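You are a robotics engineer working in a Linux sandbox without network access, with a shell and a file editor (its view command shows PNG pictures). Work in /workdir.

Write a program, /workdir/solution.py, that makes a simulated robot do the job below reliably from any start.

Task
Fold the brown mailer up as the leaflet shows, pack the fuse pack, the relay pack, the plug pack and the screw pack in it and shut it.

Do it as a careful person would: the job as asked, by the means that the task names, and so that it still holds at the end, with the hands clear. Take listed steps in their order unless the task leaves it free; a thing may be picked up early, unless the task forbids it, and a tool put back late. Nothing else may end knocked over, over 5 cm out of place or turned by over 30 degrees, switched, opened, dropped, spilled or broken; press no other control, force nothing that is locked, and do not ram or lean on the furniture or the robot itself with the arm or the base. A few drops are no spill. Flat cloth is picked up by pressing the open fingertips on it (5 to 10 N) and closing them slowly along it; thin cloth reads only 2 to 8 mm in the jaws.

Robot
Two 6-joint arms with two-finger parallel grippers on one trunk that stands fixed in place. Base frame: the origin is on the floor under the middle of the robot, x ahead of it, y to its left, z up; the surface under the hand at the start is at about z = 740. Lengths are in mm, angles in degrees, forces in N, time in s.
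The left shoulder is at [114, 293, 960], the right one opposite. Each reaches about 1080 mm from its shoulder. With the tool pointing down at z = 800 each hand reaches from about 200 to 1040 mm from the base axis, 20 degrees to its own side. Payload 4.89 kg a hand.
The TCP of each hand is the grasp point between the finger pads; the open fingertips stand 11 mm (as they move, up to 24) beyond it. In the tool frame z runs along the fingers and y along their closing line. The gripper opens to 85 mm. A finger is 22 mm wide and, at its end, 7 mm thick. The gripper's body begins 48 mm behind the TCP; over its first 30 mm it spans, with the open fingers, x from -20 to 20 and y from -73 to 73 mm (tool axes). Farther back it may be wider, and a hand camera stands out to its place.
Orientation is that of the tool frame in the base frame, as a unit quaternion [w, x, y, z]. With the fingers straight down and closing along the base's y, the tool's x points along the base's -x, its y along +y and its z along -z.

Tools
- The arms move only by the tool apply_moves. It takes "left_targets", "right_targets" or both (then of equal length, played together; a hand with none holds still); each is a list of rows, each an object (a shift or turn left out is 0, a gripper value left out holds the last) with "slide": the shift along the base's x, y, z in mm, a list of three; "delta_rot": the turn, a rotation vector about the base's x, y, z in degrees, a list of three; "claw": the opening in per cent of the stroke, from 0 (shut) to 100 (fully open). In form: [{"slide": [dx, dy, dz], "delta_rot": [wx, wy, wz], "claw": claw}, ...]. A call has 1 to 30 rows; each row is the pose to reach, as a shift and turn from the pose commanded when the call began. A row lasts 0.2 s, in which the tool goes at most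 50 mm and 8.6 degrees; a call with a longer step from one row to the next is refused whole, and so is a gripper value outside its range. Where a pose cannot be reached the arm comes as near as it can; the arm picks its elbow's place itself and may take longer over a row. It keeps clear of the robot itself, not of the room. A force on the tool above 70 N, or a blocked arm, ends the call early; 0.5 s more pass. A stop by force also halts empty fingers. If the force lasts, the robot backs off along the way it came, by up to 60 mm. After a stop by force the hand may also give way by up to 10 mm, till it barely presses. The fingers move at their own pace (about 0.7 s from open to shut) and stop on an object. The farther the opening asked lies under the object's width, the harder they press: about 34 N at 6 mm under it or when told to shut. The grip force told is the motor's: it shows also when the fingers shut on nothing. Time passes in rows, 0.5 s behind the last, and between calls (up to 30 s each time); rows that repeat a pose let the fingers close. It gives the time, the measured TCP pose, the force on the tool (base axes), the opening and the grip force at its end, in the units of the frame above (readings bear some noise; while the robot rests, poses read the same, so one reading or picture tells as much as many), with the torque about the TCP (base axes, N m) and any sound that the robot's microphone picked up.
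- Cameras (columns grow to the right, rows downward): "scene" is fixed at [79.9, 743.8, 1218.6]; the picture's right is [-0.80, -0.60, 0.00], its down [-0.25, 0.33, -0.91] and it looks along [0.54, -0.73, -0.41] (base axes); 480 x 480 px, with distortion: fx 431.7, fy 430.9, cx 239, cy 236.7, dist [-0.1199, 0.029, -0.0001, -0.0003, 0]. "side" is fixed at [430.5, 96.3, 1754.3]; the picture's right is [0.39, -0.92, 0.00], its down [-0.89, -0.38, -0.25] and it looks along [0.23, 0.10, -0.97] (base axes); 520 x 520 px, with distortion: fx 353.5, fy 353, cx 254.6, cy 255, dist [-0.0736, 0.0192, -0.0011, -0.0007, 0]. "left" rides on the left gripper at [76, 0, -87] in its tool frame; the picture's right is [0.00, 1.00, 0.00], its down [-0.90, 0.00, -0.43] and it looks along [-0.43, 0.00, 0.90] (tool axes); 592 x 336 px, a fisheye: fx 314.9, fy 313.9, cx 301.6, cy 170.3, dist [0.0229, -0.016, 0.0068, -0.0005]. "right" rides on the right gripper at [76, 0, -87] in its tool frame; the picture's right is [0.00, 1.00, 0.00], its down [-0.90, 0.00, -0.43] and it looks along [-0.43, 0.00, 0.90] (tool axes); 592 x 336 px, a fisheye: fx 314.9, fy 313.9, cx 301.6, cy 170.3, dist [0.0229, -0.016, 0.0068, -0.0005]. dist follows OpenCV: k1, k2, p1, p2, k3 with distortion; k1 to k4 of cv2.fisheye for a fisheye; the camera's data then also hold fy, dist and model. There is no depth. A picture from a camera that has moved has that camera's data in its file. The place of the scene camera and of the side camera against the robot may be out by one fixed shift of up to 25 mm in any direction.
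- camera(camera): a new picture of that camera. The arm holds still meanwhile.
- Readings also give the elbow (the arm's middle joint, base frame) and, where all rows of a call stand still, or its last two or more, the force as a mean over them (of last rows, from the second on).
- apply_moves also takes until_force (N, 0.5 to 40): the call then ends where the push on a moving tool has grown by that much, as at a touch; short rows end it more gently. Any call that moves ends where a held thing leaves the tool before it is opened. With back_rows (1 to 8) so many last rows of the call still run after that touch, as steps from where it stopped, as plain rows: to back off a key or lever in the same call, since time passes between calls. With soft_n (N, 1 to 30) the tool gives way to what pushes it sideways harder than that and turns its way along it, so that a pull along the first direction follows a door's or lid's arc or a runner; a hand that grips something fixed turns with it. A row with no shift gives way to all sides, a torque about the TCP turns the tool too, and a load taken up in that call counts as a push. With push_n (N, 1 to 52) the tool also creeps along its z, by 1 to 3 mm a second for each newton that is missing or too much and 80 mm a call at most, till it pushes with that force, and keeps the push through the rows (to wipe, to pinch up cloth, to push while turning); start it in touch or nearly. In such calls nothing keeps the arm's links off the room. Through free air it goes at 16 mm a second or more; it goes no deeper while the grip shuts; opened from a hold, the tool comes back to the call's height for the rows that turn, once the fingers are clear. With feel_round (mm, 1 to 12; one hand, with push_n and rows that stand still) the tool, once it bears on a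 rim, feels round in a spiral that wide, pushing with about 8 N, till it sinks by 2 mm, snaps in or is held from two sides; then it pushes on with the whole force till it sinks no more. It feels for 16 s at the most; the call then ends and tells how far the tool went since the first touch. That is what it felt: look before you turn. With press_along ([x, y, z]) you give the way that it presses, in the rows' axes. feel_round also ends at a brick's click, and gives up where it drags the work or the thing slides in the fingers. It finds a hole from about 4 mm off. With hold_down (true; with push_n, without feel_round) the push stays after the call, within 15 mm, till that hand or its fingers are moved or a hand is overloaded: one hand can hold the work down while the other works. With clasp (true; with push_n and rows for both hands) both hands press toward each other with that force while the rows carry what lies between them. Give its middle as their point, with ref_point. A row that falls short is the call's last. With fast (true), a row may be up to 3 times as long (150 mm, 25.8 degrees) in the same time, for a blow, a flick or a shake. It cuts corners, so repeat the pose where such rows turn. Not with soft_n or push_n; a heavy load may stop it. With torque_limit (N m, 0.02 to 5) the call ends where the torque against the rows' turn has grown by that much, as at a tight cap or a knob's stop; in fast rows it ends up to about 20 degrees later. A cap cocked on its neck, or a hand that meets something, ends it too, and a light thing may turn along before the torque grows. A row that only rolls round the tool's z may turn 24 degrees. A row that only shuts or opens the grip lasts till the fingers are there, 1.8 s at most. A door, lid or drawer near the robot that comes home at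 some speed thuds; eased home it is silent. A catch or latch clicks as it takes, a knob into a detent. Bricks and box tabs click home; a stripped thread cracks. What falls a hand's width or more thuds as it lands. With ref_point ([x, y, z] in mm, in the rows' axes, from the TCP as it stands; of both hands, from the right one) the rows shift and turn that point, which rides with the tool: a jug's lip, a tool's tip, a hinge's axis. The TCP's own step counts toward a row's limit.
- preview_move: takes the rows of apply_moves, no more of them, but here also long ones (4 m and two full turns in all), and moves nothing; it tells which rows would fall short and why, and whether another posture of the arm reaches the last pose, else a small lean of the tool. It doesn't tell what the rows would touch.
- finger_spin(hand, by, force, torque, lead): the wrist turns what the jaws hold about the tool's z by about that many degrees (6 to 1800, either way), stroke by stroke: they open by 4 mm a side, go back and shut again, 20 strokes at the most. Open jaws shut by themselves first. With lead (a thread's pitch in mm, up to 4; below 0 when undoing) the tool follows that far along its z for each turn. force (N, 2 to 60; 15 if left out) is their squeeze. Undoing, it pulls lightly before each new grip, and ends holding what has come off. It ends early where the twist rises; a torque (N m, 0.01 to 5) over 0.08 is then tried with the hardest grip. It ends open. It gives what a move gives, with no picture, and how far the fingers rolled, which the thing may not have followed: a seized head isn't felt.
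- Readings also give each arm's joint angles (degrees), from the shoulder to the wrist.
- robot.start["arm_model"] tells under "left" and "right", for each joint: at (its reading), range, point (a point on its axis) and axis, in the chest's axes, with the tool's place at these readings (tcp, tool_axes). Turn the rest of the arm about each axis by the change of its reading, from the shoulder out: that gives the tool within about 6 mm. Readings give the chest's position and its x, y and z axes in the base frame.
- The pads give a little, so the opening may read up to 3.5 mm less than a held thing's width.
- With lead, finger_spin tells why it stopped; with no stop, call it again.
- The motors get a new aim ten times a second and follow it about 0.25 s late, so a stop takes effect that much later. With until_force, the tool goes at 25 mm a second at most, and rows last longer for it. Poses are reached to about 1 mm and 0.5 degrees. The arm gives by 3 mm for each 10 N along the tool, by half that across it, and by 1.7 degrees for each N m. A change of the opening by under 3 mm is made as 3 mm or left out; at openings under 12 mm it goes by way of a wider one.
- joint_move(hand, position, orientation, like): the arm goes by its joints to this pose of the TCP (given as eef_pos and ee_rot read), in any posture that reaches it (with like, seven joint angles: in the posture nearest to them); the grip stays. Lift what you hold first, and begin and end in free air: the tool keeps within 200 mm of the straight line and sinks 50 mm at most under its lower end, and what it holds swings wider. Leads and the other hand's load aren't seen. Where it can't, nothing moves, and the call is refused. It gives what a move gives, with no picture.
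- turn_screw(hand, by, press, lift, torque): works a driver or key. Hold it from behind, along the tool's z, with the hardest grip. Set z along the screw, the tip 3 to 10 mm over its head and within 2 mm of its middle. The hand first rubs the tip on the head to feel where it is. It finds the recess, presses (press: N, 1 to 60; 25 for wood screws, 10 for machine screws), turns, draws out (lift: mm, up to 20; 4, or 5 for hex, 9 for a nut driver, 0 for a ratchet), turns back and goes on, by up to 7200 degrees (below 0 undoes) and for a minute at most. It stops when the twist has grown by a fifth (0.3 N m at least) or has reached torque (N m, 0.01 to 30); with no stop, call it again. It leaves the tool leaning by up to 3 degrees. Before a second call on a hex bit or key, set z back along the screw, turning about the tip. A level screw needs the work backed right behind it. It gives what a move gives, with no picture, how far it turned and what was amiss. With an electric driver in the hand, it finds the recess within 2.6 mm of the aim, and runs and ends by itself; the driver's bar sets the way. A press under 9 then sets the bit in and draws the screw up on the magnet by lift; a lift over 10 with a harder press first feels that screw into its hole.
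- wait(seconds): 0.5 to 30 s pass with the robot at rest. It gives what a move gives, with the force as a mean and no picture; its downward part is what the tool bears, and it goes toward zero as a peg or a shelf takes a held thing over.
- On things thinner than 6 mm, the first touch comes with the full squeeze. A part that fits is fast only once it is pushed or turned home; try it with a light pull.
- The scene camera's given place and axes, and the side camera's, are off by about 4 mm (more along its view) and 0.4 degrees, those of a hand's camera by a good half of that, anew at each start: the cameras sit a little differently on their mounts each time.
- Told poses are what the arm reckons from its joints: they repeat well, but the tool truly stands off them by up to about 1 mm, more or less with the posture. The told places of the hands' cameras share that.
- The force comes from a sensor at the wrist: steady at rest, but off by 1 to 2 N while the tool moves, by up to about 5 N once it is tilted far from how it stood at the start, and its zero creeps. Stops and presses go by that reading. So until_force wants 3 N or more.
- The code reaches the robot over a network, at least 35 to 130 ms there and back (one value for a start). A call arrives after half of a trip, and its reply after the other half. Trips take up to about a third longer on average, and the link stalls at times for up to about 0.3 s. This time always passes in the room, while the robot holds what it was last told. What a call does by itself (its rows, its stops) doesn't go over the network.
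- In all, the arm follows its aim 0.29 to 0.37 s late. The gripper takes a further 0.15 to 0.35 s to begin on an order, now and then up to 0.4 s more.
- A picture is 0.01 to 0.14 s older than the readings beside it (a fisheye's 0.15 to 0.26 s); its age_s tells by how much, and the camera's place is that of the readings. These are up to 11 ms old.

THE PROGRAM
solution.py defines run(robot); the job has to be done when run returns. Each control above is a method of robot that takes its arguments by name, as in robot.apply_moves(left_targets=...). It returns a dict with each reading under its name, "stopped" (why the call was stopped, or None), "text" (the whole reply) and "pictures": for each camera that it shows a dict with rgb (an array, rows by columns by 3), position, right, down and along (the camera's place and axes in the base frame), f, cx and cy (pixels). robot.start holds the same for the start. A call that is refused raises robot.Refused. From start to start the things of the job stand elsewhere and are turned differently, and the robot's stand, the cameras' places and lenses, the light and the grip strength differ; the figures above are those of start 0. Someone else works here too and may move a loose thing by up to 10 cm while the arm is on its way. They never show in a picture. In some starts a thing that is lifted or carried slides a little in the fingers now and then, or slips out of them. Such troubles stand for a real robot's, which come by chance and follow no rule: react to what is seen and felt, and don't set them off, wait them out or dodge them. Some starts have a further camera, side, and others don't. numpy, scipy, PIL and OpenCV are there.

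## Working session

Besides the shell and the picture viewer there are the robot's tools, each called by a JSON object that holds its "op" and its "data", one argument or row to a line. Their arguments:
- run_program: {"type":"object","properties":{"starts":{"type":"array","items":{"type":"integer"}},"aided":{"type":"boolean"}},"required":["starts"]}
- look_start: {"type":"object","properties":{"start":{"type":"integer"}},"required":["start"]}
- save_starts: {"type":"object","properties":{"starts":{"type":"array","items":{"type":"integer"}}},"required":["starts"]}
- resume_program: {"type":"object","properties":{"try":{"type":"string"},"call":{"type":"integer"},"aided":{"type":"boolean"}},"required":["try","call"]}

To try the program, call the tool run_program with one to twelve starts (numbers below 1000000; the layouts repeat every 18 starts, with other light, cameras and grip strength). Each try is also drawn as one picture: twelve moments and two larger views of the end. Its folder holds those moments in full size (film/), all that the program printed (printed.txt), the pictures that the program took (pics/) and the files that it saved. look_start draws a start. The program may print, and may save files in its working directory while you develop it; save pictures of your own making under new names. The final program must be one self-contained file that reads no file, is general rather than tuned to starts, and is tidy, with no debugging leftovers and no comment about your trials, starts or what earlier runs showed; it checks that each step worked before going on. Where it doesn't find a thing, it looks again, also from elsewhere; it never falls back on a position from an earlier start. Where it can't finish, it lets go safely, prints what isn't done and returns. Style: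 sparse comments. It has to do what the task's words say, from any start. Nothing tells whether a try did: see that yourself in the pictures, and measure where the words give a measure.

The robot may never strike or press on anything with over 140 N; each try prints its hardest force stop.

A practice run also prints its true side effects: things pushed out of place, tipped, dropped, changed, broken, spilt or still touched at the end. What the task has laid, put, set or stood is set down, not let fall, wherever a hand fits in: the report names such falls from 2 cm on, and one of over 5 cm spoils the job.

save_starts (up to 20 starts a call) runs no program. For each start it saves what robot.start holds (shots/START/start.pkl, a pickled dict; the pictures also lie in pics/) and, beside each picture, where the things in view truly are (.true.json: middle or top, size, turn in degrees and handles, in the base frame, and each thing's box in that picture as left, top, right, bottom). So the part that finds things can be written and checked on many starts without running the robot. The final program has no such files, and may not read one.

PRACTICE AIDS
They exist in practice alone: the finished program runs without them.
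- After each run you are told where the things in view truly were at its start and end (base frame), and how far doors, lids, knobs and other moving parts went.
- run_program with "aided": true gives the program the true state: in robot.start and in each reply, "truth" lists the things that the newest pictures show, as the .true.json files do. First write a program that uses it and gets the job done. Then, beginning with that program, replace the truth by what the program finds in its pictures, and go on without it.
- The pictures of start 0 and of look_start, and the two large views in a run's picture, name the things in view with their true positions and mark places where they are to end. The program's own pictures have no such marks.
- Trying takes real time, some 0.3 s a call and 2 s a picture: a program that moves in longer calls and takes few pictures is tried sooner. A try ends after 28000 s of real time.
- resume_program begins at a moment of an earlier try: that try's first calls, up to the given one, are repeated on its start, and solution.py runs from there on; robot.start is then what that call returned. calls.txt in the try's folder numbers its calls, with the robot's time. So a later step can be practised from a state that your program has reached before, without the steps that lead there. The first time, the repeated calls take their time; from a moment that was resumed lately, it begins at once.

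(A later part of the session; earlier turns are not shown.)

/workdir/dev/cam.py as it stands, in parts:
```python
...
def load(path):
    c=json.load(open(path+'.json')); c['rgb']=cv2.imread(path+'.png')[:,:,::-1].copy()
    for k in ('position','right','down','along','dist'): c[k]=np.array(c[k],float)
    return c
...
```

```bash
cd /workdir; ls; ls dev; cat dev/base.py dev/model.py
```

```text
dev
pics
runs
shots
solution.py
start0
L
a.png
b.png
base.py
cam.py
chk.py
e1.py
e2.py
e3.py
e4.py
fold.py
geo.py
m0.png
m1.png
mk.sh
mock.py
model.py
mont.py
o012.png
o016.png
o1.py
o2.py
o3.py
o4.py
off.sh
paths.py
seq.py
summ.py
t1.py
import re
import numpy as np, cv2
from scipy.spatial.transform import Rotation as Rot

np.set_printoptions(precision=1, suppress=True, linewidth=200)
HANDS = ('left', 'right')
DOWN = np.diag([-1., 1., -1.])
def Rx(a): return Rot.from_euler('x', a, degrees=True).as_matrix()
def Ry(a): return Rot.from_euler('y', a, degrees=True).as_matrix()
def Rz(a): return Rot.from_euler('z', a, degrees=True).as_matrix()
def q2m(q): return Rot.from_quat([q[1], q[2], q[3], q[0]]).as_matrix()
def rv(R): return np.degrees(Rot.from_matrix(R).as_rotvec())
def vr(v): return Rot.from_rotvec(np.radians(v)).as_matrix()
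def V(*a): return np.array(a, float)
def unit(v): return np.asarray(v, float) / np.linalg.norm(v)
def sin(a): return np.sin(np.radians(a))
def cos(a): return np.cos(np.radians(a))
def tip_len(gap): return np.sqrt(57.5 ** 2 - (37 - (85.2 - gap) / 2) ** 2) - 33

class Arms:
    def __init__(s, robot):
        s.r = robot; s.last = robot.start
        s.p, s.R = {}, {}; s.n = 0
        for h in HANDS: s.sync(h)
    def sync(s, h):
        s.p[h] = s.pos(h); s.R[h] = q2m(s.last[h + '_ee_rot'])
    def pos(s, h): return np.array(s.last[h + '_eef_pos'], float)
    def force(s, h): return np.array(s.last[h + '_contact_force'], float)
    def rot(s, h): return q2m(s.last[h + '_ee_rot'])
    def tips(s, h): return s.pos(h) + s.rot(h)[:, 2] * tip_len(min(s.gap(h), 85.2))
    def gap(s, h): return s.last[h + '_finger_gap']
    def move(s, step=40, astep=8, hold=0, carrying=False, **kw):
        """left=/right=: list of (p, R, gap) waypoints, played together."""
        ways = {h: kw.pop(h) for h in HANDS if h in kw}
        ways = {h: w for h, w in ways.items() if w}
        cur = {h: (s.p[h], s.R[h]) for h in ways}
        poses = {h: [] for h in ways}
        for i in range(max(map(len, ways.values()))):
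            goal = {}
            for h, w in ways.items():
                p, R, g = w[min(i, len(w) - 1)]
                goal[h] = (cur[h][0] if p is None else np.array(p, float), cur[h][1] if R is None else R, g)
            n = max(1, *(int(np.ceil(max(np.linalg.norm(goal[h][0] - cur[h][0]) / step, np.linalg.norm(rv(goal[h][1] @ cur[h][1].T)) / astep) - 1e-6)) for h in ways))
            for h in ways:
                (p0, R0), (p, R, g) = cur[h], goal[h]
                w = rv(R @ R0.T)
                poses[h] += [(p0 + (p - p0) * k / n, vr(w * k / n) @ R0, g) for k in range(1, n + 1)]
                cur[h] = (p, R)
        for h in ways: poses[h] += poses[h][-1:] * hold
        for k in range(0, len(next(iter(poses.values()))), 30):
            args = {}
            for h in ways:
                rows = []
                for a, b, g in poses[h][k:k + 30]:
                    row = dict(slide=list(map(float, a - s.p[h])), delta_rot=list(map(float, rv(b @ s.R[h].T))))
                    if g is not None: row['claw'] = float(np.clip(g / 85.2 * 100, 0, 100))
                    rows.append(row)
                args[h + '_targets'] = rows
            s.last = s.r.apply_moves(**args, **kw); s.n += 1
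            for h in ways: s.p[h], s.R[h] = poses[h][k:k + 30][-1][:2]
            for h in ways:
                if not s.last['stopped'] and 'push_n' not in kw and np.linalg.norm(s.pos(h) - s.p[h]) > 22:
                    log('SHORT', s.n, h, s.pos(h) - s.p[h], s.last['text']); raise SystemExit
            if s.last['stopped'] or 'push_n' in kw:
                for h in ways: s.sync(h)
            if s.last['stopped'] and 'until_force' not in kw: log('STOP', s.n, s.last['stopped'])
            if 'held thing left' in (s.last['stopped'] or '') and not carrying:
                row = k + int(re.search(r'row (\d+)', s.last['stopped']).group(1)) - 1
                return s.move(step=50, astep=8.5, **{h: poses[h][row:] for h in ways}, **kw)
            if s.last['stopped']: break
        return s.last
    def go(s, h, p=None, R=None, gap=None, **kw):
        return s.move(**{h: [(p, R, gap)]}, **kw)

class Frame:
    def __init__(s, o, yaw): s.o = np.array(o, float); s.yaw = yaw; s.M = Rz(yaw)
    def P(s, *p): return s.o + s.M @ (V(*p) if len(p) == 3 else np.asarray(p[0], float))
    def inv(s, p): return s.M.T @ (np.asarray(p, float) - s.o)
    def R(s, z, x=None, y=None):
        z = unit(z)
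        if x is None: x = np.cross(y, z)
        x = unit(np.asarray(x, float) - z * (z @ x))
        return s.M @ np.column_stack([x, np.cross(z, x), z])
    def pose(s, tip, R, gap=0, off=(0, 0, 0)):
        return (s.P(tip) - R @ (V(0, 0, tip_len(gap)) + off), R, gap)

SHORT = {'front wall': 'F', 'back wall': 'B', 'lid': 'lid', 'tuck flap': 'tuck'}
def short(n):
    n = n[13:]
    return SHORT.get(n) or ''.join(w[0] for w in n.split()).upper()
def truth(A, cam=None):
    if cam: A.n += 1; A.last = dict(A.last, truth=A.r.camera(camera=cam).get('truth'))
    return {t['name']: t for t in A.last.get('truth') or []}
def true_frame(A, cam=None):
    m = truth(A, cam)['brown mailer']
    return Frame([m['centre'][0], m['centre'][1], 740], m['yaw'])
def rep(A, B, tag, cam=None):
    T = truth(A, cam)
    s = ' '.join(f"{short(n)}={t['now']:.0f}" for n, t in sorted(T.items()) if 'now' in t and abs(t['now']) >= 1)
    m = T.get('brown mailer')
    if m: s += f" | box {B.inv(m['centre'])} {m['yaw'] - B.yaw:.0f} t{m['tilt']}"
    for h in HANDS:
        tip = A.pos(h) + q2m(A.last[h + '_ee_rot'])[:, 2] * tip_len(min(A.gap(h), 85.2))
        s += f" | {h[0]} {B.inv(tip)} F{B.M.T @ A.force(h)} g{A.gap(h):.0f}"
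    extra = [l for l in A.last['text'].split('\n') if not l.startswith(('left', 'right', 'chest', 't:', 'stops so far', 'taken'))]
    extra = [e.replace('the commanded pose now lies on the row', '#').split('#')[0].replace('the force on the tool changed by as much as was asked', 'touch') for e in extra]
    s = s.replace('| box [0. 0. 2.] 0 t0 ', '').replace('| box [0. 0. 1.] 0 t0 ', '')
    log(f"[{A.n} {A.last['t']:.0f}s]", tag, s, *extra)
def log(*a):
    with open('log.txt', 'a') as f: print(*a, file=f)

# The blank, in its own frame: u along the floor, v toward the lid, z up from the table.
CARD = 2.6
MID = CARD / 2
SIDE_U, WALL_V, EAR_U, WING_U = 93.2, 54.0, 89.6, 82.0
HEIGHT, LID_LEN, FLAP_LEN = 59.1, 104.8, 54.0
TOP_U, INNER_U, END_U = 152.3, 159.0, 215.0
LID_V = WALL_V + HEIGHT
FLAP_V = LID_V + LID_LEN

def _mirror(half):
    return half + [(-u, v) for u, v in half[::-1]]

def _die_line():
    """name: (parent, point on the crease, crease axis, outline)"""
    d = {'floor': (None, None, None, _mirror([(SIDE_U, -WALL_V), (SIDE_U, WALL_V)])),
         'front': ('floor', (0, -WALL_V), (-1, 0), _mirror([(3.8, -103.6), (7.2, -105.8), (9.5, -109.2), (10.3, -LID_V), (EAR_U, -LID_V), (EAR_U, -WALL_V)])),
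         'back': ('floor', (0, WALL_V), (1, 0), _mirror([(EAR_U, WALL_V), (EAR_U, LID_V)])),
         'lid': ('back', (0, LID_V), (1, 0), _mirror([(WING_U, LID_V), (WING_U, FLAP_V)])),
         'flap': ('lid', (0, FLAP_V), (1, 0), _mirror([(77.5, FLAP_V), (77.5, 252), (76, 259.5), (71.5, 266), (65, 270.5), (57.5, 272)]))}
    ear = [(EAR_U, 56.5), (135, 56.5), (139.3, 60), (139.3, 96), (114, 110), (EAR_U, 111.5)]
    wing = [(WING_U, 115.5), (90, 116.5), (100, 121), (110, 129), (120, 140), (127, 150), (132, 160), (132, 195.5), (WING_U, 211.5)]
    for s, k in ((-1, 'L'), (1, 'R')):
        def put(name, parent, u, outline):
            d[name + k] = (parent, (s * u, 0), (0, -s), [(s * a, b) for a, b in outline])
        put('fear', 'front', EAR_U, [(a, -b) for a, b in ear])
        put('bear', 'back', EAR_U, ear)
        put('wing', 'lid', WING_U, wing)
        put('outer', 'floor', SIDE_U, [(SIDE_U, -55), (TOP_U, -55), (TOP_U, 55), (SIDE_U, 55)])
        put('top', 'outer' + k, TOP_U, [(TOP_U, -52), (INNER_U, -52), (INNER_U, 52), (TOP_U, 52)])
        put('inner', 'top' + k, INNER_U, [(INNER_U, -52), (END_U, -48.5), (END_U, 48.5), (INNER_U, 52)])
    return d

DIE = _die_line()

def placements(angles):
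    """name: (R, t) that carry a panel from the flat blank to its folded place."""
    out = {}
    for name, (parent, point, axis, _) in DIE.items():
        if parent is None:
            out[name] = (np.eye(3), np.zeros(3))
            continue
        Rp, tp = out[parent]
        R = vr(V(*axis, 0) * angles.get(name, 0))
        c = V(*point, MID)
        out[name] = (Rp @ R, Rp @ (c - R @ c) + tp)
    return out
```

```bash
cd /workdir; cat dev/paths.py dev/fold.py dev/seq.py dev/e3.py dev/mk.sh dev/off.sh dev/L
```

```text
# Hand poses in the blank's frame. UPRIGHT: fingers down, closing along u, camera toward the front wall.
UPRIGHT = np.array([[0, -1, 0], [-1, 0, 0], [0, 0, -1.]])
UP = V(0, 0, 1)
HAND = {-1: 'left', 1: 'right'}

def lean(side=0, front=0, turn=0):
    return Rx(front) @ Ry(side) @ Rz(turn) @ UPRIGHT

def corners(gap, fingers=(-1, 1)):
    """Fingertip corners in the tool frame, from the middle of the tips."""
    h = gap / 2
    return np.array([(x * w, f * y, z) for f in fingers for x in (-1, 1) for w, y, z in ((11, h, 0), (11, h + 6.5, 0), (10, h + 12, -6))])

def against(point, normal, R, gap=0):
    """Where the middle of the tips is when they touch a plane from the side of its normal."""
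    return np.asarray(point, float) - normal * (corners(gap) @ R.T @ normal).min()

def at(B, tip, R, gap=0):
    return B.pose(tip, B.M @ R, gap)

def back_off(pose, by):
    return (pose[0] - pose[1][:, 2] * by, pose[1], pose[2])

def shifted(pose, by):
    return (pose[0] + by, pose[1], pose[2])

def press_pose(B, u, v, R, gap=0, z=CARD):
    return at(B, against((u, v, z), UP, R, gap), R, gap)

def scoop_pose(E, length, a, finger, yaw, roll, depth=0, gap=40, turn=0, x=None):
    """One finger's narrow side on the free edge of a panel that stands at angle a.
    E lies on the crease with y toward the floor; the edge meets the finger `depth` above its tip."""
    R = Rz(yaw) @ Ry(roll)
    side = finger * (gap / 2 + 6)
    x = side if x is None else x
    if a <= 90:
        edge = V(x, -length * cos(a) - MID * sin(a), length * sin(a)) - R @ V(0, 0, depth)
    else:
        r = length - depth
        edge = V(x, -r * cos(a) - MID * sin(a), r * sin(a) - MID * cos(a) + MID * min(1, (a - 90) / 20))
    return at(E, edge - R @ V(side, 11, 0), R @ lean(turn=turn), gap)

def back_wall_pose(B, a, s=1):
    k = np.interp(a, [100, 135], [0, 1])
    r = 47
    u = s * (66 - 36 * k)
    R = Rx(np.clip(a - 90, -32, 0)) @ Ry(s * (50 - 45 * k)) @ Rx(np.interp(a, [90, 115, 150], [-19, -24, -5])) @ UPRIGHT
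    n = V(0, sin(a), -cos(a))
    c = V(u, WALL_V + r * cos(a), MID + r * sin(a)) + MID * n
    k = corners(0) @ R.T
    k = k[k @ n < (k @ n).min() + 3].mean(0)
    return at(B, against(c - k + n * (k @ n), n, R), R)

def ear_pose(B, s, w, a, r=29):
    R = Rz(s * w * np.interp(a, [-55, 15], [35, 0])) @ lean(45 * s, np.interp(a, [60, 130], [0, 5]) if w > 0 else 0)
    n = V(s * sin(a), w * cos(a), 0)
    c = V(s * (EAR_U + r * cos(a)), w * (WALL_V - r * sin(a)), 11) + MID * n
    return at(B, against(c, n, R), R)

def roll_pose(B, s, outer, bend, r=42, v=-16):
    """The inner finger on the side's last panel, the outer finger behind the outer wall."""
    way = lambda a: V(s * cos(a), 0, sin(a))
    a = outer + bend
    n = V(s * sin(a), 0, -cos(a))
    c = V(s * SIDE_U, v, MID) + HEIGHT * way(outer) + (INNER_U - TOP_U) * way(outer + bend / 2) + r * way(a) + MID * n
    tilt = np.interp(a, [40, 100, 180, 235], [58, 22, 18, 0])
    R = lean(s * tilt)
    k = corners(0, (s,)) @ R.T
    k = k[k @ n < (k @ n).min() + 1.5].mean(0)
    pad = c - k
    pad += n * ((c - pad) @ n - (corners(0, (s,)) @ R.T @ n).min())
    gap = 50 if bend < 90 else min(50, (SIDE_U + MID + .7 - s * pad[0]) / cos(tilt))
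    return at(B, pad - s * R[:, 1] * gap / 2, R, gap)

PRESS = 6.0

def steps(a, b, most):
    return np.linspace(a, b, int(np.ceil(abs(b - a) / most)) + 1)

class Folder:
    def __init__(s, robot):
        s.A = Arms(robot)
        s.B = None

    def note(s, tag, cam=None):
        rep(s.A, s.B, tag, cam)

    def above(s, pose, z):
        return shifted(pose, V(0, 0, max(0, s.B.o[2] + z - pose[0][2])))

    def down_to(s, pose):
        return [shifted(pose, UP * 25), shifted(pose, UP * 1)]

    def hold(s, h, force=24):
        s.A.go(h, push_n=force, hold_down=True, hold=3, press_along=[0, 0, -1])

    def let_go(s, h):
        A = s.A
        A.sync(h)
        A.go(h, A.p[h] + UP * 28, None, A.gap(h) + 5 if A.gap(h) > 5 else None)
        A.sync(h)

    def touch(s, h, way, reach):
        A = s.A
        A.go(h, A.p[h] + way * reach, until_force=5, step=2.5)
        return bool(A.last['stopped'])

    def scoop(s, h, E, length, turn=0, gap=40, lead=-1, roll=8):
        """Lift a free edge with one finger's corner until the other finger gets below it."""
        A = s.A
        first = scoop_pose(E, length, 0, lead, 5 * lead, 0, gap=gap, turn=turn)
        inward = E.M[:, 1]
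        A.move(**{h: [shifted(first, UP * 4 - inward * 6)]}, hold=1)
        s.touch(h, -UP, 7)
        floor = A.p[h][2] - first[0][2]
        s.note(f'table {floor:.1f}')
        rest = A.force(h) @ inward
        rise = UP * (max(floor, -1.2) + .4)
        for give in (2.2, 4, 6, 8):
            A.move(**{h: [shifted(first, rise + inward * give)]}, step=5, hold=2)
            push = rest - A.force(h) @ inward
            if push > 2.5: break
        s.note(f'edge {give} {push:.1f}')
        E = Frame(E.o + inward * (give - push / 2.7) + rise, E.yaw)
        depth = (gap + 12) * sin(roll)
        a = np.degrees(np.arcsin(depth / length))
        pose = lambda k, finger, yaw, d=0: scoop_pose(E, length - 2, a * k, finger, yaw * lead, -roll * k * lead, d, gap, turn)
        A.move(**{h: [pose(0, lead, 5)] + [pose(k, lead, 5) for k in (.25, .5, .75, 1)] + [pose(1, lead, 2.5), pose(1, lead, 0), pose(1, -lead, -2, depth), pose(1, -lead, -4, depth)]})
        s.note('scooped')
        return E, a, depth

    def reached(s, h, hinge, flat, upright):
        """The angle to which the fingertips, as measured, have pushed a panel."""
        A, B = s.A, s.B
        k = (A.tips(h) + corners(A.gap(h)) @ A.rot(h).T - B.P(hinge)) @ B.M
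        x, y = k @ flat, k @ upright
        return np.degrees(np.arctan2(y, x) % (2 * np.pi) + np.arcsin(MID / np.hypot(x, y))).max()

    def overbend(s, h, pose, start, goal, press, seconds, crease):
        """Bend a crease far past square and dwell there: it then keeps about 0.6 of the bend."""
        way = [shifted(pose(a), press * np.interp(a, [goal - 25, goal], [0, 1])) for a in steps(start, goal, 8)[1:]]
        s.A.move(**{h: way}, hold=int(seconds * 5))
        got = s.reached(h, *crease)
        s.note(f'got {got:.0f}', 'side')
        return got

    def break_back_crease(s):
        """Hold the back wall flat and lift the floor: the lid's crease then carries no load."""
        A, B = s.A, s.B
        E = Frame(B.P(0, WALL_V, 0), B.yaw)
        length = WALL_V + LID_V
        grip = press_pose(B, 0, 94, lean(-22, -36, -90))
        start = shifted(scoop_pose(E, length, 0, -1, -5, 0), -E.M[:, 1] * 6)
        A.move(left=[s.above(grip, 120)] + s.down_to(grip), right=[s.above(start, 120), s.above(start, 30)])
        s.hold('left')
        s.note('held', 'side')
        E, a0, depth = s.scoop('right', E, length, roll=14)
        pose = lambda a: scoop_pose(E, length - 2, a, 1, 4, 14, depth)
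        A.move(right=[pose(t) for t in np.r_[steps(a0, 45, 3)[1:], steps(45, 111, 7)[1:]]], hold=20)
        s.note('up')
        A.move(right=[pose(t) for t in steps(111, 60, 10)[1:]])
        s.note('eased', 'side')
        R = lean(-20, 0, -90)
        side = lambda a: at(B, against(V(-180, WALL_V - 54 * cos(a), CARD + 54 * sin(a)), V(0, sin(a), cos(a)), R, 60), R, 60)
        s.let_go('left')
        A.move(left=[shifted(side(75), UP * 50 + B.M[:, 1] * 40)])
        s.note('free', 'side')
        A.move(left=[side(a) for a in steps(75, 0, 6)], right=[pose(max(a - 15, a0 + 1)) for a in steps(75, 0, 6)])
        s.note('rocked', 'side')
        A.go('right', A.p['right'] - B.M[:, 1] * 15 + UP * 5)
        s.note('down', 'side')

    def set_back_wall(s):
        A, B = s.A, s.B
        s.hold('left', 40)
        pose = lambda a: back_wall_pose(B, a)
        entry = pose(46)
        beside = shifted(entry, B.M @ V(100, 0, 4))
        A.move(right=[at(B, (40, -135, 70), lean(15), 0), at(B, (195, -20, 70), lean(30)), at(B, (195, 70, 55), lean(45, -20)), beside, entry])
        s.note('entry', 'side')
        s.overbend('right', pose, 46, 160, -UP * 11, 10, (V(0, WALL_V, MID), V(0, 1, 0), UP))
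        A.move(right=[pose(a) for a in steps(160, 84, 10)])
        s.note('eased', 'side')
        A.move(right=[pose(78), shifted(pose(78), B.M @ V(110, 0, 30))])
        s.note('back done', 'side')

    def set_front_wall(s):
        A, B = s.A, s.B
        E = Frame(B.P(-44, -WALL_V, 0), B.yaw)
        start = shifted(scoop_pose(E, HEIGHT, 0, -1, -5, 0), -E.M[:, 1] * 6)
        A.move(right=[at(B, (180, -40, 70), lean(30), 40), s.above(start, 70), s.above(start, 30)])
        s.note('held', 'side')
        E, a0, depth = s.scoop('right', E, HEIGHT, roll=8)
        def pose(a):
            k = np.interp(a, [40, 95], [0, 1])
            return scoop_pose(E, HEIGHT - np.interp(a, [15, 45, 90], [2, 1, 0]), a, 1, 4 * (1 - k), 8 + 4 * k, depth + 3 * k, 40 * (1 - k), x=26 - 10 * k)
        A.move(right=[pose(a) for a in steps(a0, 95, 5)[1:]])
        s.note('up', 'side')
        s.overbend('right', pose, 95, 160, -UP * 6, 10, (V(0, -WALL_V, MID), V(0, -1, 0), UP))
        A.move(right=[pose(t) for t in steps(160, 90, 10)] + [shifted(pose(90), -E.M[:, 1] * 18), at(B, (40, -125, 90), lean(30))])
        s.note('front done', 'side')

    def hold_floor(s, side):
        A, B, h = s.A, s.B, HAND[side]
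        grip = press_pose(B, 45 * side, -8, lean(0, 0, 45 * side))
        A.move(**{h: [at(B, (150 * side, -25, 95), lean(12 * side, 4, 45 * side), 0), shifted(s.above(grip, 105), -B.M[:, 1] * 10), s.above(grip, 60)] + s.down_to(grip)})
        s.hold(h)
        s.note('held', 'side')

    def set_ears(s, side):
        A, B, h = s.A, s.B, HAND[side]
        for w in (-1, 1):
            pose = lambda a: ear_pose(B, side, w, a)
            entry = shifted(pose(-62), B.M @ V(0, 6 * w, 0))
            A.move(**{h: [back_off(entry, 90), entry] + [pose(a) for a in steps(-62, 90, 12)]})
            s.note('ear 90', 'side')
            s.overbend(h, pose, 90, 146, V(0, 0, 0), 5, (V(side * EAR_U, w * WALL_V, 0), V(side, 0, 0), V(0, -w, 0)))
            A.move(**{h: [pose(a) for a in steps(146, 70, 12)[1:]] + [back_off(pose(70), 90)]})
            s.note('ear done', 'side')

    def raise_side(s, side):
        A, B, h = s.A, s.B, HAND[side]
        E = Frame(B.P(side * SIDE_U, 0, 0), B.yaw + 90 * side)
        length = END_U + 2.5 - SIDE_U
        start = shifted(scoop_pose(E, length, 0, side, 5 * side, 0, gap=46), -E.M[:, 1] * 6)
        A.move(**{h: [s.above(start, 100), s.above(start, 50)]})
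        E, a0, depth = s.scoop(h, E, length, gap=46, lead=side, roll=12)
        pose = lambda a: scoop_pose(E, length - np.interp(a, [15, 45], [2, 1.5]), a, -side, -4 * side, -12 * side, depth, 46)
        A.move(**{h: [pose(t) for t in steps(a0, 80, 5)[1:]]}, hold=15)
        s.note(f'side', 'side')
        A.move(**{h: [pose(t) for t in steps(80, 36, 12)[1:]] + [shifted(pose(36), -E.M[:, 1] * 25)]})
        s.note('eased', 'side')

    def roll_side(s, side):
        A, B, h = s.A, s.B, HAND[side]
        pose = lambda outer, bend: roll_pose(B, side, outer, bend)
        entry = pose(32, 0)
        A.move(**{h: [back_off(entry, 60), entry]})
        s.note('entry', 'side')
        A.move(**{h: [pose(*k) for k in ((50, 2), (60, 5), (70, 8), (80, 11), (90, 15), (90, 30), (90, 45))]})
        s.note('up', 'side')
        for a, bend in ((45, 90), (90, 130), (130, 165), (165, 180)):
            A.move(**{h: [pose(90, k) for k in steps(a, bend, 10)[1:]]}, hold=1)
            s.note(f'bend {bend}', 'side')
        A.go(h, gap=6, hold=4)
        s.note('squeeze', 'side')
        A.go(h, gap=24, hold=4)
        s.note('open', 'side')
def sequence(J, frame):
    A = J.A
    J.set_back_wall(); frame()
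    J.set_front_wall(); frame()
    J.set_ears(1); frame()
    J.hold_floor(1); frame(); B = J.B
    J.let_go('left')
    A.move(left=[at(B, (-180, -70, 80), lean(-40), 0)]); J.note('out')
    J.set_ears(-1); frame()
    J.raise_side(-1); frame()
    J.roll_side(-1)
def run(robot):
    J = Folder(robot); A = J.A; J.B = B = true_frame(A, 'side')
    J.set_back_wall()
    J.B = true_frame(A)
    J.set_front_wall()
    J.B = B = true_frame(A)
    A.move(right=[at(B, (40, -120, 110), lean(30))])
    J.set_ears(1)
    J.B = B = true_frame(A)
    grip = press_pose(B, 26, -24, lean(11, 2))
    J.let_go('left')
    A.move(left=[at(B, (-80, -10, 90), lean(-30)), at(B, (-170, -80, 100), lean(-45))], right=[at(B, (150, -20, 110), lean(20)), J.above(grip, 110)] + J.down_to(grip)); J.hold('right')
    J.note('held', 'side')
    J.B = B = true_frame(A)
    J.set_ears(-1)
    J.B = B = true_frame(A)
    J.raise_side(-1)
    J.B = B = true_frame(A)
    J.roll_side(-1)
#!/bin/bash
cd /workdir; cat dev/base.py "$@" > solution.py
#!/bin/bash
cd /workdir; cat dev/base.py dev/model.py dev/geo.py "$@" > /tmp/off.py; python3 /tmp/off.py
#!/bin/bash
d=$(ls -d /workdir/runs/* | tail -1); echo $d; cat $(find $d -name log.txt)
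```

```bash
cd /workdir; cat dev/mock.py dev/o3.py dev/geo.py; cat dev/cam.py
```

```text
import sys
def m2q(R):
    q = Rot.from_matrix(R).as_quat(); return [q[3], q[0], q[1], q[2]]
class Mock:
    def __init__(s, n=3):
        s.start = pickle.load(open(f'/workdir/shots/{n}/start.pkl', 'rb')); s.st = dict(s.start); s.path = []; s.qs = {}; s.t = 0
        s.cmd = {h: [np.array(s.st[h + '_eef_pos']), q2m(s.st[h + '_ee_rot']), 85.2] for h in HANDS}
    def reply(s, stopped=None):
        r = dict(s.st, stopped=stopped, text='', t=s.t)
        for h, (p, R, g) in s.cmd.items():
            r[h + '_eef_pos'] = list(p); r[h + '_ee_rot'] = m2q(R); r[h + '_finger_gap'] = g
        return r
    def apply_moves(s, left_targets=None, right_targets=None, **kw):
        base = {h: list(v) for h, v in s.cmd.items()}
        rows = dict(left=left_targets, right=right_targets); n = len(left_targets or right_targets)
        if 'until_force' in kw: n = max(1, int(n * .6))
        for i in range(n):
            for h in HANDS:
                if rows[h]:
                    w = rows[h][i]
                    s.cmd[h] = [base[h][0] + w['slide'], vr(w['delta_rot']) @ base[h][1], w['claw'] * .852 if 'claw' in w else s.cmd[h][2]]
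            s.path.append({h: tuple(v) for h, v in s.cmd.items()})
        s.t += .2 * n + .7
        return s.reply('touch' if 'until_force' in kw else None)
    def wait(s, seconds): s.t += seconds; return s.reply()
    def flush(s, tag, B, ang=None, lim=8, skip=()):
        el = {h: 999 for h in HANDS}; q5 = {h: [] for h in HANDS}; q7 = {h: [] for h in HANDS}; q6 = {h: [] for h in HANDS}; aa = g = 999; low = 999; cl = {}; err = 0; prev = None; em = 0
        for k, w in enumerate(s.path):
            key = [np.r_[w[h][0], w[h][1].ravel()].round(2).tolist() for h in HANDS]
            if key == prev: continue
            out = []
            for i, h in enumerate(HANDS):
                s.qs[h], e = ik(h, w[h][0], w[h][1], s.qs.get(h)); q = s.qs[h]; err = max(err, e); out.append(arm(h, q))
                el[h] = min(el[h], q[3]); em = max(em, q[3]); q5[h].append(q[4]); q6[h].append(q[5]); q7[h].append(q[6]); low = min(low, (out[-1][:, 2] - out[-1][:, 3]).min() - 740)
                if ang is not None and (prev is None or key[i] != prev[i]):
                    for n, v in clear(B, w[h], ang, lim).items():
                        n = h[0] + '.' + n.replace('+', '').replace('-', '')
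                        if not any(re.search(x, n) for x in skip): cl[n] = min(cl.get(n, 99), v)
            prev = key
            aa = min(aa, (np.linalg.norm(out[0][:, None, :3] - out[1][None, :, :3], axis=-1) - out[0][:, None, 3] - out[1][None, :, 3]).min())
            if np.linalg.norm(w['left'][0] - w['right'][0]) < 260 and k % 2 == 0: g = min(g, gg(B, w['left'], w['right'])[0])
        rng = lambda v: f'{min(v):.0f}..{max(v):.0f}' if v else ''
        if s.path: print(f"{s.t:.0f}s {tag}: el {el['left']:.0f}/{el['right']:.0f}<{em:.0f} q5 {rng(q5['left'])}/{rng(q5['right'])} q6 {rng(q6['left'])}/{rng(q6['right'])} q7 {rng(q7['left'])}/{rng(q7['right'])} aa {aa:.0f} gg {g} low {low:.0f}", f'ERR {err:.0f}' if err > .5 else '', fmt(cl))
        s.path = []
def log(*a): print(*a)
STATE = {}
def rep(A, B, tag, cam=None):
    step = sys._getframe(2).f_code.co_name
    st = STATE.get((step, tag), (None,))
    A.r.flush(step + ' ' + tag, B, st[0], skip=st[1:])
up = dict(back=95, bearL=-27, bearR=-27); up2 = dict(up, front=95, fearL=-40, fearR=-40); up3 = dict(up2, fearR=85, bearR=85, front=91); up4 = dict(up3, fearL=85, bearL=85, back=91)
STATE = {('set_back_wall', 'entry'): (dict(back=52), 'r.(pad|back):floor', 'inner'), ('set_back_wall', 'back done'): (up, ), ('set_front_wall', 'held'): (up, '(pad|back):floor', 'inner'),
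 ('set_front_wall', 'front done'): (up2, 'pad|back:'), ('hold_floor', 'held'): (up3, ':floor'), ('sequence', 'out'): (up3, ':floor'), ('set_ears', 'ear 90'): (dict(back=91, front=91), ':floor', 'ear'),
 ('raise_side', 'side'): (up4, 'outer|top|inner'), ('roll_side', 'up'): (up4, 'outer|top|inner'),('roll_side', 'bend 90'): (up4, 'outer|top|inner'),('roll_side', 'bend 165'): (up4, 'outer|top|inner'),}
for o in ([640, 0, 740],):
    r = Mock(); J = Folder(r); A = J.A; J.B = B = Frame(o, -90)
    J.break_back_crease(); sequence(J, lambda: 0)
import pickle
from scipy.spatial import cKDTree
def _box(x, y, z, d=3):
    ax = [np.linspace(a, b, max(2, int(abs(b - a) / d) + 1)) for a, b in (x, y, z)]
    G = np.stack(np.meshgrid(*ax, indexing='ij'), -1)
    m = np.zeros(G.shape[:3], bool); m[[0, -1]] = 1; m[:, [0, -1]] = 1; m[:, :, [0, -1]] = 1
    return G[m]
def _bar(a, b, r, hx):
    a, b = np.array(a), np.array(b); out = []
    for t in np.linspace(0, 1, int(np.linalg.norm(b - a) / 4) + 2):
        c = a + (b - a) * t
        for k in range(8):
            for x in (-hx, 0, hx): out.append([x, c[0] + r * np.cos(k * np.pi / 4), c[1] + r * np.sin(k * np.pi / 4)])
    return np.array(out)
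def _cyl(r, z0, z1):
    return np.array([[r * np.cos(a), r * np.sin(a), z] for z in np.arange(z0, z1, 6) for a in np.linspace(0, 6.28, 36)])
_G = {}
def gripper(gap):
    gap = round(gap)
    if gap in _G: return _G[gap]
    t = tip_len(gap); h = gap / 2; P = {}
    k = np.interp(gap, [0, 40, 85], [56, 61, 62]), np.interp(gap, [0, 40, 85], [-61, -72, -86])
    for s, n in ((1, '+'), (-1, '-')):
        m = V(1, s, 1)
        P['pad' + n] = _box((-11, 11), (h, h + 6.5), (t - 37.5, t), 2) * m
        P['back' + n] = _box((-10, 10), (h + 6.5, h + 12), (t - 38, t - 6), 2.5) * m
        P['link' + n] = np.vstack([_bar((h + 8, t - 43), (h + 25, t - 49), 6, 14.5), _bar((h + 25, t - 49), k, 6, 12), _bar(k, (31, -84), 6, 12), _bar((h + 7.5, t - 45), (13, -78), 6, 19.5)]) * m
    P['body'] = np.vstack([_box((-19, 19), (-22, 22), (-75, -48)), _box((-19, 19), (-42, 42), (-100, -72), 5), _cyl(40, -200, -99), _cyl(45, -290, -200)])
    P['cam'] = np.vstack([_box((70, 99), (-14, 14), (-111, -82), 4), _box((38, 75), (-5, 5), (-120, -100), 5)])
    P['plug'] = _box((-60, -36), (-14, 14), (-110, -80), 4)
    _G[gap] = P
    return P
def cloud(B, pose):
    p, R, g = pose
    return {k: (v @ R.T + p - B.o) @ B.M for k, v in gripper(g).items()}
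def _pd(P, name, T):
    R, t = T; q = (P - t) @ R; poly = np.array(DIE[name][3], float)
    a, b = poly, np.roll(poly, -1, 0); d = b - a
    w = q[:, None, :2] - a; s = np.clip((w * d).sum(-1) / (d * d).sum(-1), 0, 1)
    e = np.linalg.norm(w - s[..., None] * d, axis=-1).min(1)
    cr = ((a[:, 1] > q[:, None, 1]) != (b[:, 1] > q[:, None, 1])) & (q[:, None, 0] < a[:, 0] + (q[:, None, 1] - a[:, 1]) * d[:, 0] / (d[:, 1] + 1e-12))
    e[cr.sum(1) % 2 == 1] = 0
    return np.hypot(e, np.maximum(abs(q[:, 2] - MID) - MID, 0))
def clear(B, pose, ang, lim=10, skip=()):
    T = placements(ang); out = {}
    for k, P in cloud(B, pose).items():
        if P[:, 2].min() < lim and not k.startswith(('pad', 'back')): out[k + ':table'] = P[:, 2].min()
        for n in DIE:
            if n in skip: continue
            poly = np.c_[np.array(DIE[n][3], float), np.full(len(DIE[n][3]), MID)] @ T[n][0].T + T[n][1]
            m = np.all((P > poly.min(0) - lim - 2) & (P < poly.max(0) + lim + 2), 1)
            if m.any():
                d = _pd(P[m], n, T[n]).min()
                if d < lim: out[k + ':' + n] = d
    return out
def fmt(d): return ' '.join(f'{k}={v:.0f}' for k, v in sorted(d.items(), key=lambda x: x[1]))
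def gg(B, a, b):
    A_, B_ = cloud(B, a), cloud(B, b); best = (1e9, '')
    for k, P in A_.items():
        t = cKDTree(P)
        for l, Q in B_.items(): best = min(best, (round(t.query(Q)[0].min()), k + ':' + l))
    return best
AM = pickle.load(open('/workdir/shots/0/start.pkl', 'rb'))['arm_model']
def fk(h, q):
    m = AM[h]; R, t = np.eye(3), V(0, 0, 960); pts = []; axes = []
    for i in range(7):
        c, a = np.array(m['point'][i]), np.array(m['axis'][i]); pts.append(R @ c + t); axes.append(R @ a)
        Ri = vr(a * (q[i] - m['at'][i])); t = R @ (c - Ri @ c) + t; R = R @ Ri
    return R @ np.array(m['tcp']) + t, R @ np.array(m['tool_axes']).T, np.array(pts), np.array(axes)
def ik(h, p, R, q=None):
    q = np.array(AM[h]['at'] if q is None else q, float)
    for _ in range(200):
        p1, R1, pts, ax = fk(h, q); e = np.r_[p - p1, np.radians(rv(R @ R1.T)) * 300]
        if np.abs(e).max() < .05: break
        J = np.vstack([np.cross(ax, p1 - pts).T, ax.T * 300]); e *= min(1, 40 / np.abs(e).max())
        q += np.degrees(np.linalg.solve(J.T @ J + 25 * np.eye(7), J.T @ e))
    return q, np.abs(e).max()
def arm(h, q):
    p, R, pts, ax = fk(h, q); out = []
    def seg(a, b, r): out.extend(np.r_[a + (b - a) * t, r] for t in np.linspace(0, 1, 10))
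    w1 = pts[4] + ax[4] * ((pts[5] - pts[4]) @ ax[4]); e = unit(w1 - pts[4]); wc = p - R[:, 2] * 242
    seg(pts[4] - e * 30, w1, 45); seg(w1 - unit(wc - w1) * 20, wc, 43); seg(wc - R[:, 2] * 20, wc + R[:, 2] * 60, 43)
    el = pts[3] + ax[4] * ((pts[4] - pts[3]) @ ax[4]); seg(pts[4], el, 45); seg(el, pts[3], 62)
    return np.array(out)
def arms(a, b, qs):
    out = []
    for h, pose in zip(HANDS, (a, b)):
        qs[h], e = ik(h, pose[0], pose[1], qs.get(h)); out.append(arm(h, qs[h]))
    d = np.linalg.norm(out[0][:, None, :3] - out[1][None, :, :3], axis=-1) - out[0][:, None, 3] - out[1][None, :, 3]
    return f"aa={d.min():.0f} low={[int((o[:, 2] - o[:, 3]).min() - 740) for o in out]} qL={qs['left'][4:].round()} qR={qs['right'][4:].round()}"
import numpy as np, cv2, json
def load(path):
    c=json.load(open(path+'.json')); c['rgb']=cv2.imread(path+'.png')[:,:,::-1].copy()
    for k in ('position','right','down','along','dist'): c[k]=np.array(c[k],float)
    return c
def project(c,P):
    d=np.asarray(P,float)-c['position']
    x,y,z=d@c['right'],d@c['down'],d@c['along']
    k=c['dist']
    if c['model']=='fisheye':
        r=np.hypot(x,y)+1e-9; t=np.arctan2(r,z); t2=t*t
        s=t*(1+t2*(k[0]+t2*(k[1]+t2*(k[2]+t2*k[3]))))/r
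        u,v=x*s,y*s; ok=t<1.3
    else:
        zz=np.maximum(z,1e-3); a,b=x/zz,y/zz; r2=a*a+b*b
        s=1+r2*(k[0]+r2*(k[1]+r2*k[4]))
        u=a*s+2*k[2]*a*b+k[3]*(r2+2*a*a); v=b*s+k[2]*(r2+2*b*b)+2*k[3]*a*b; ok=(z>1)&(r2<1.5)
    return np.stack([np.where(ok,u*c['f']+c['cx'],-1e4),np.where(ok,v*c['fy']+c['cy'],-1e4)],-1)
def ortho(c,o,ex,ey,xr,yr,res):
    X,Y=np.meshgrid(np.arange(xr[0],xr[1],res),np.arange(yr[1],yr[0],-res))
    P=np.array(o)+X[...,None]*np.array(ex)+Y[...,None]*np.array(ey)
    uv=project(c,P).astype(np.float32)
    return cv2.remap(c['rgb'],uv[...,0],uv[...,1],cv2.INTER_CUBIC)
```

View /workdir/start0/pics/000_scene.png

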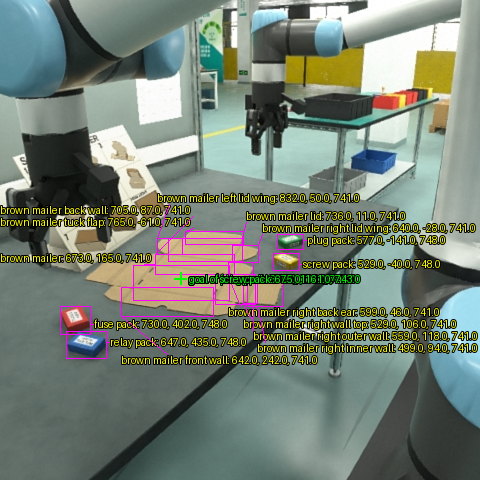

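```bash
cd /workdir; ls runs | tail -5; ls runs/026*; ls pics | head -30; python3 -c "
import json
for t in json.load(open('shots/3/pics/000_side.true.json')): print(t)" | cut -c1-600
```

```text
022_start3
023_start3
024_start3
025_start3
026_start3
calls.txt
film
film.png
log.txt
pics
printed.txt
solution.py
time_s
things
```

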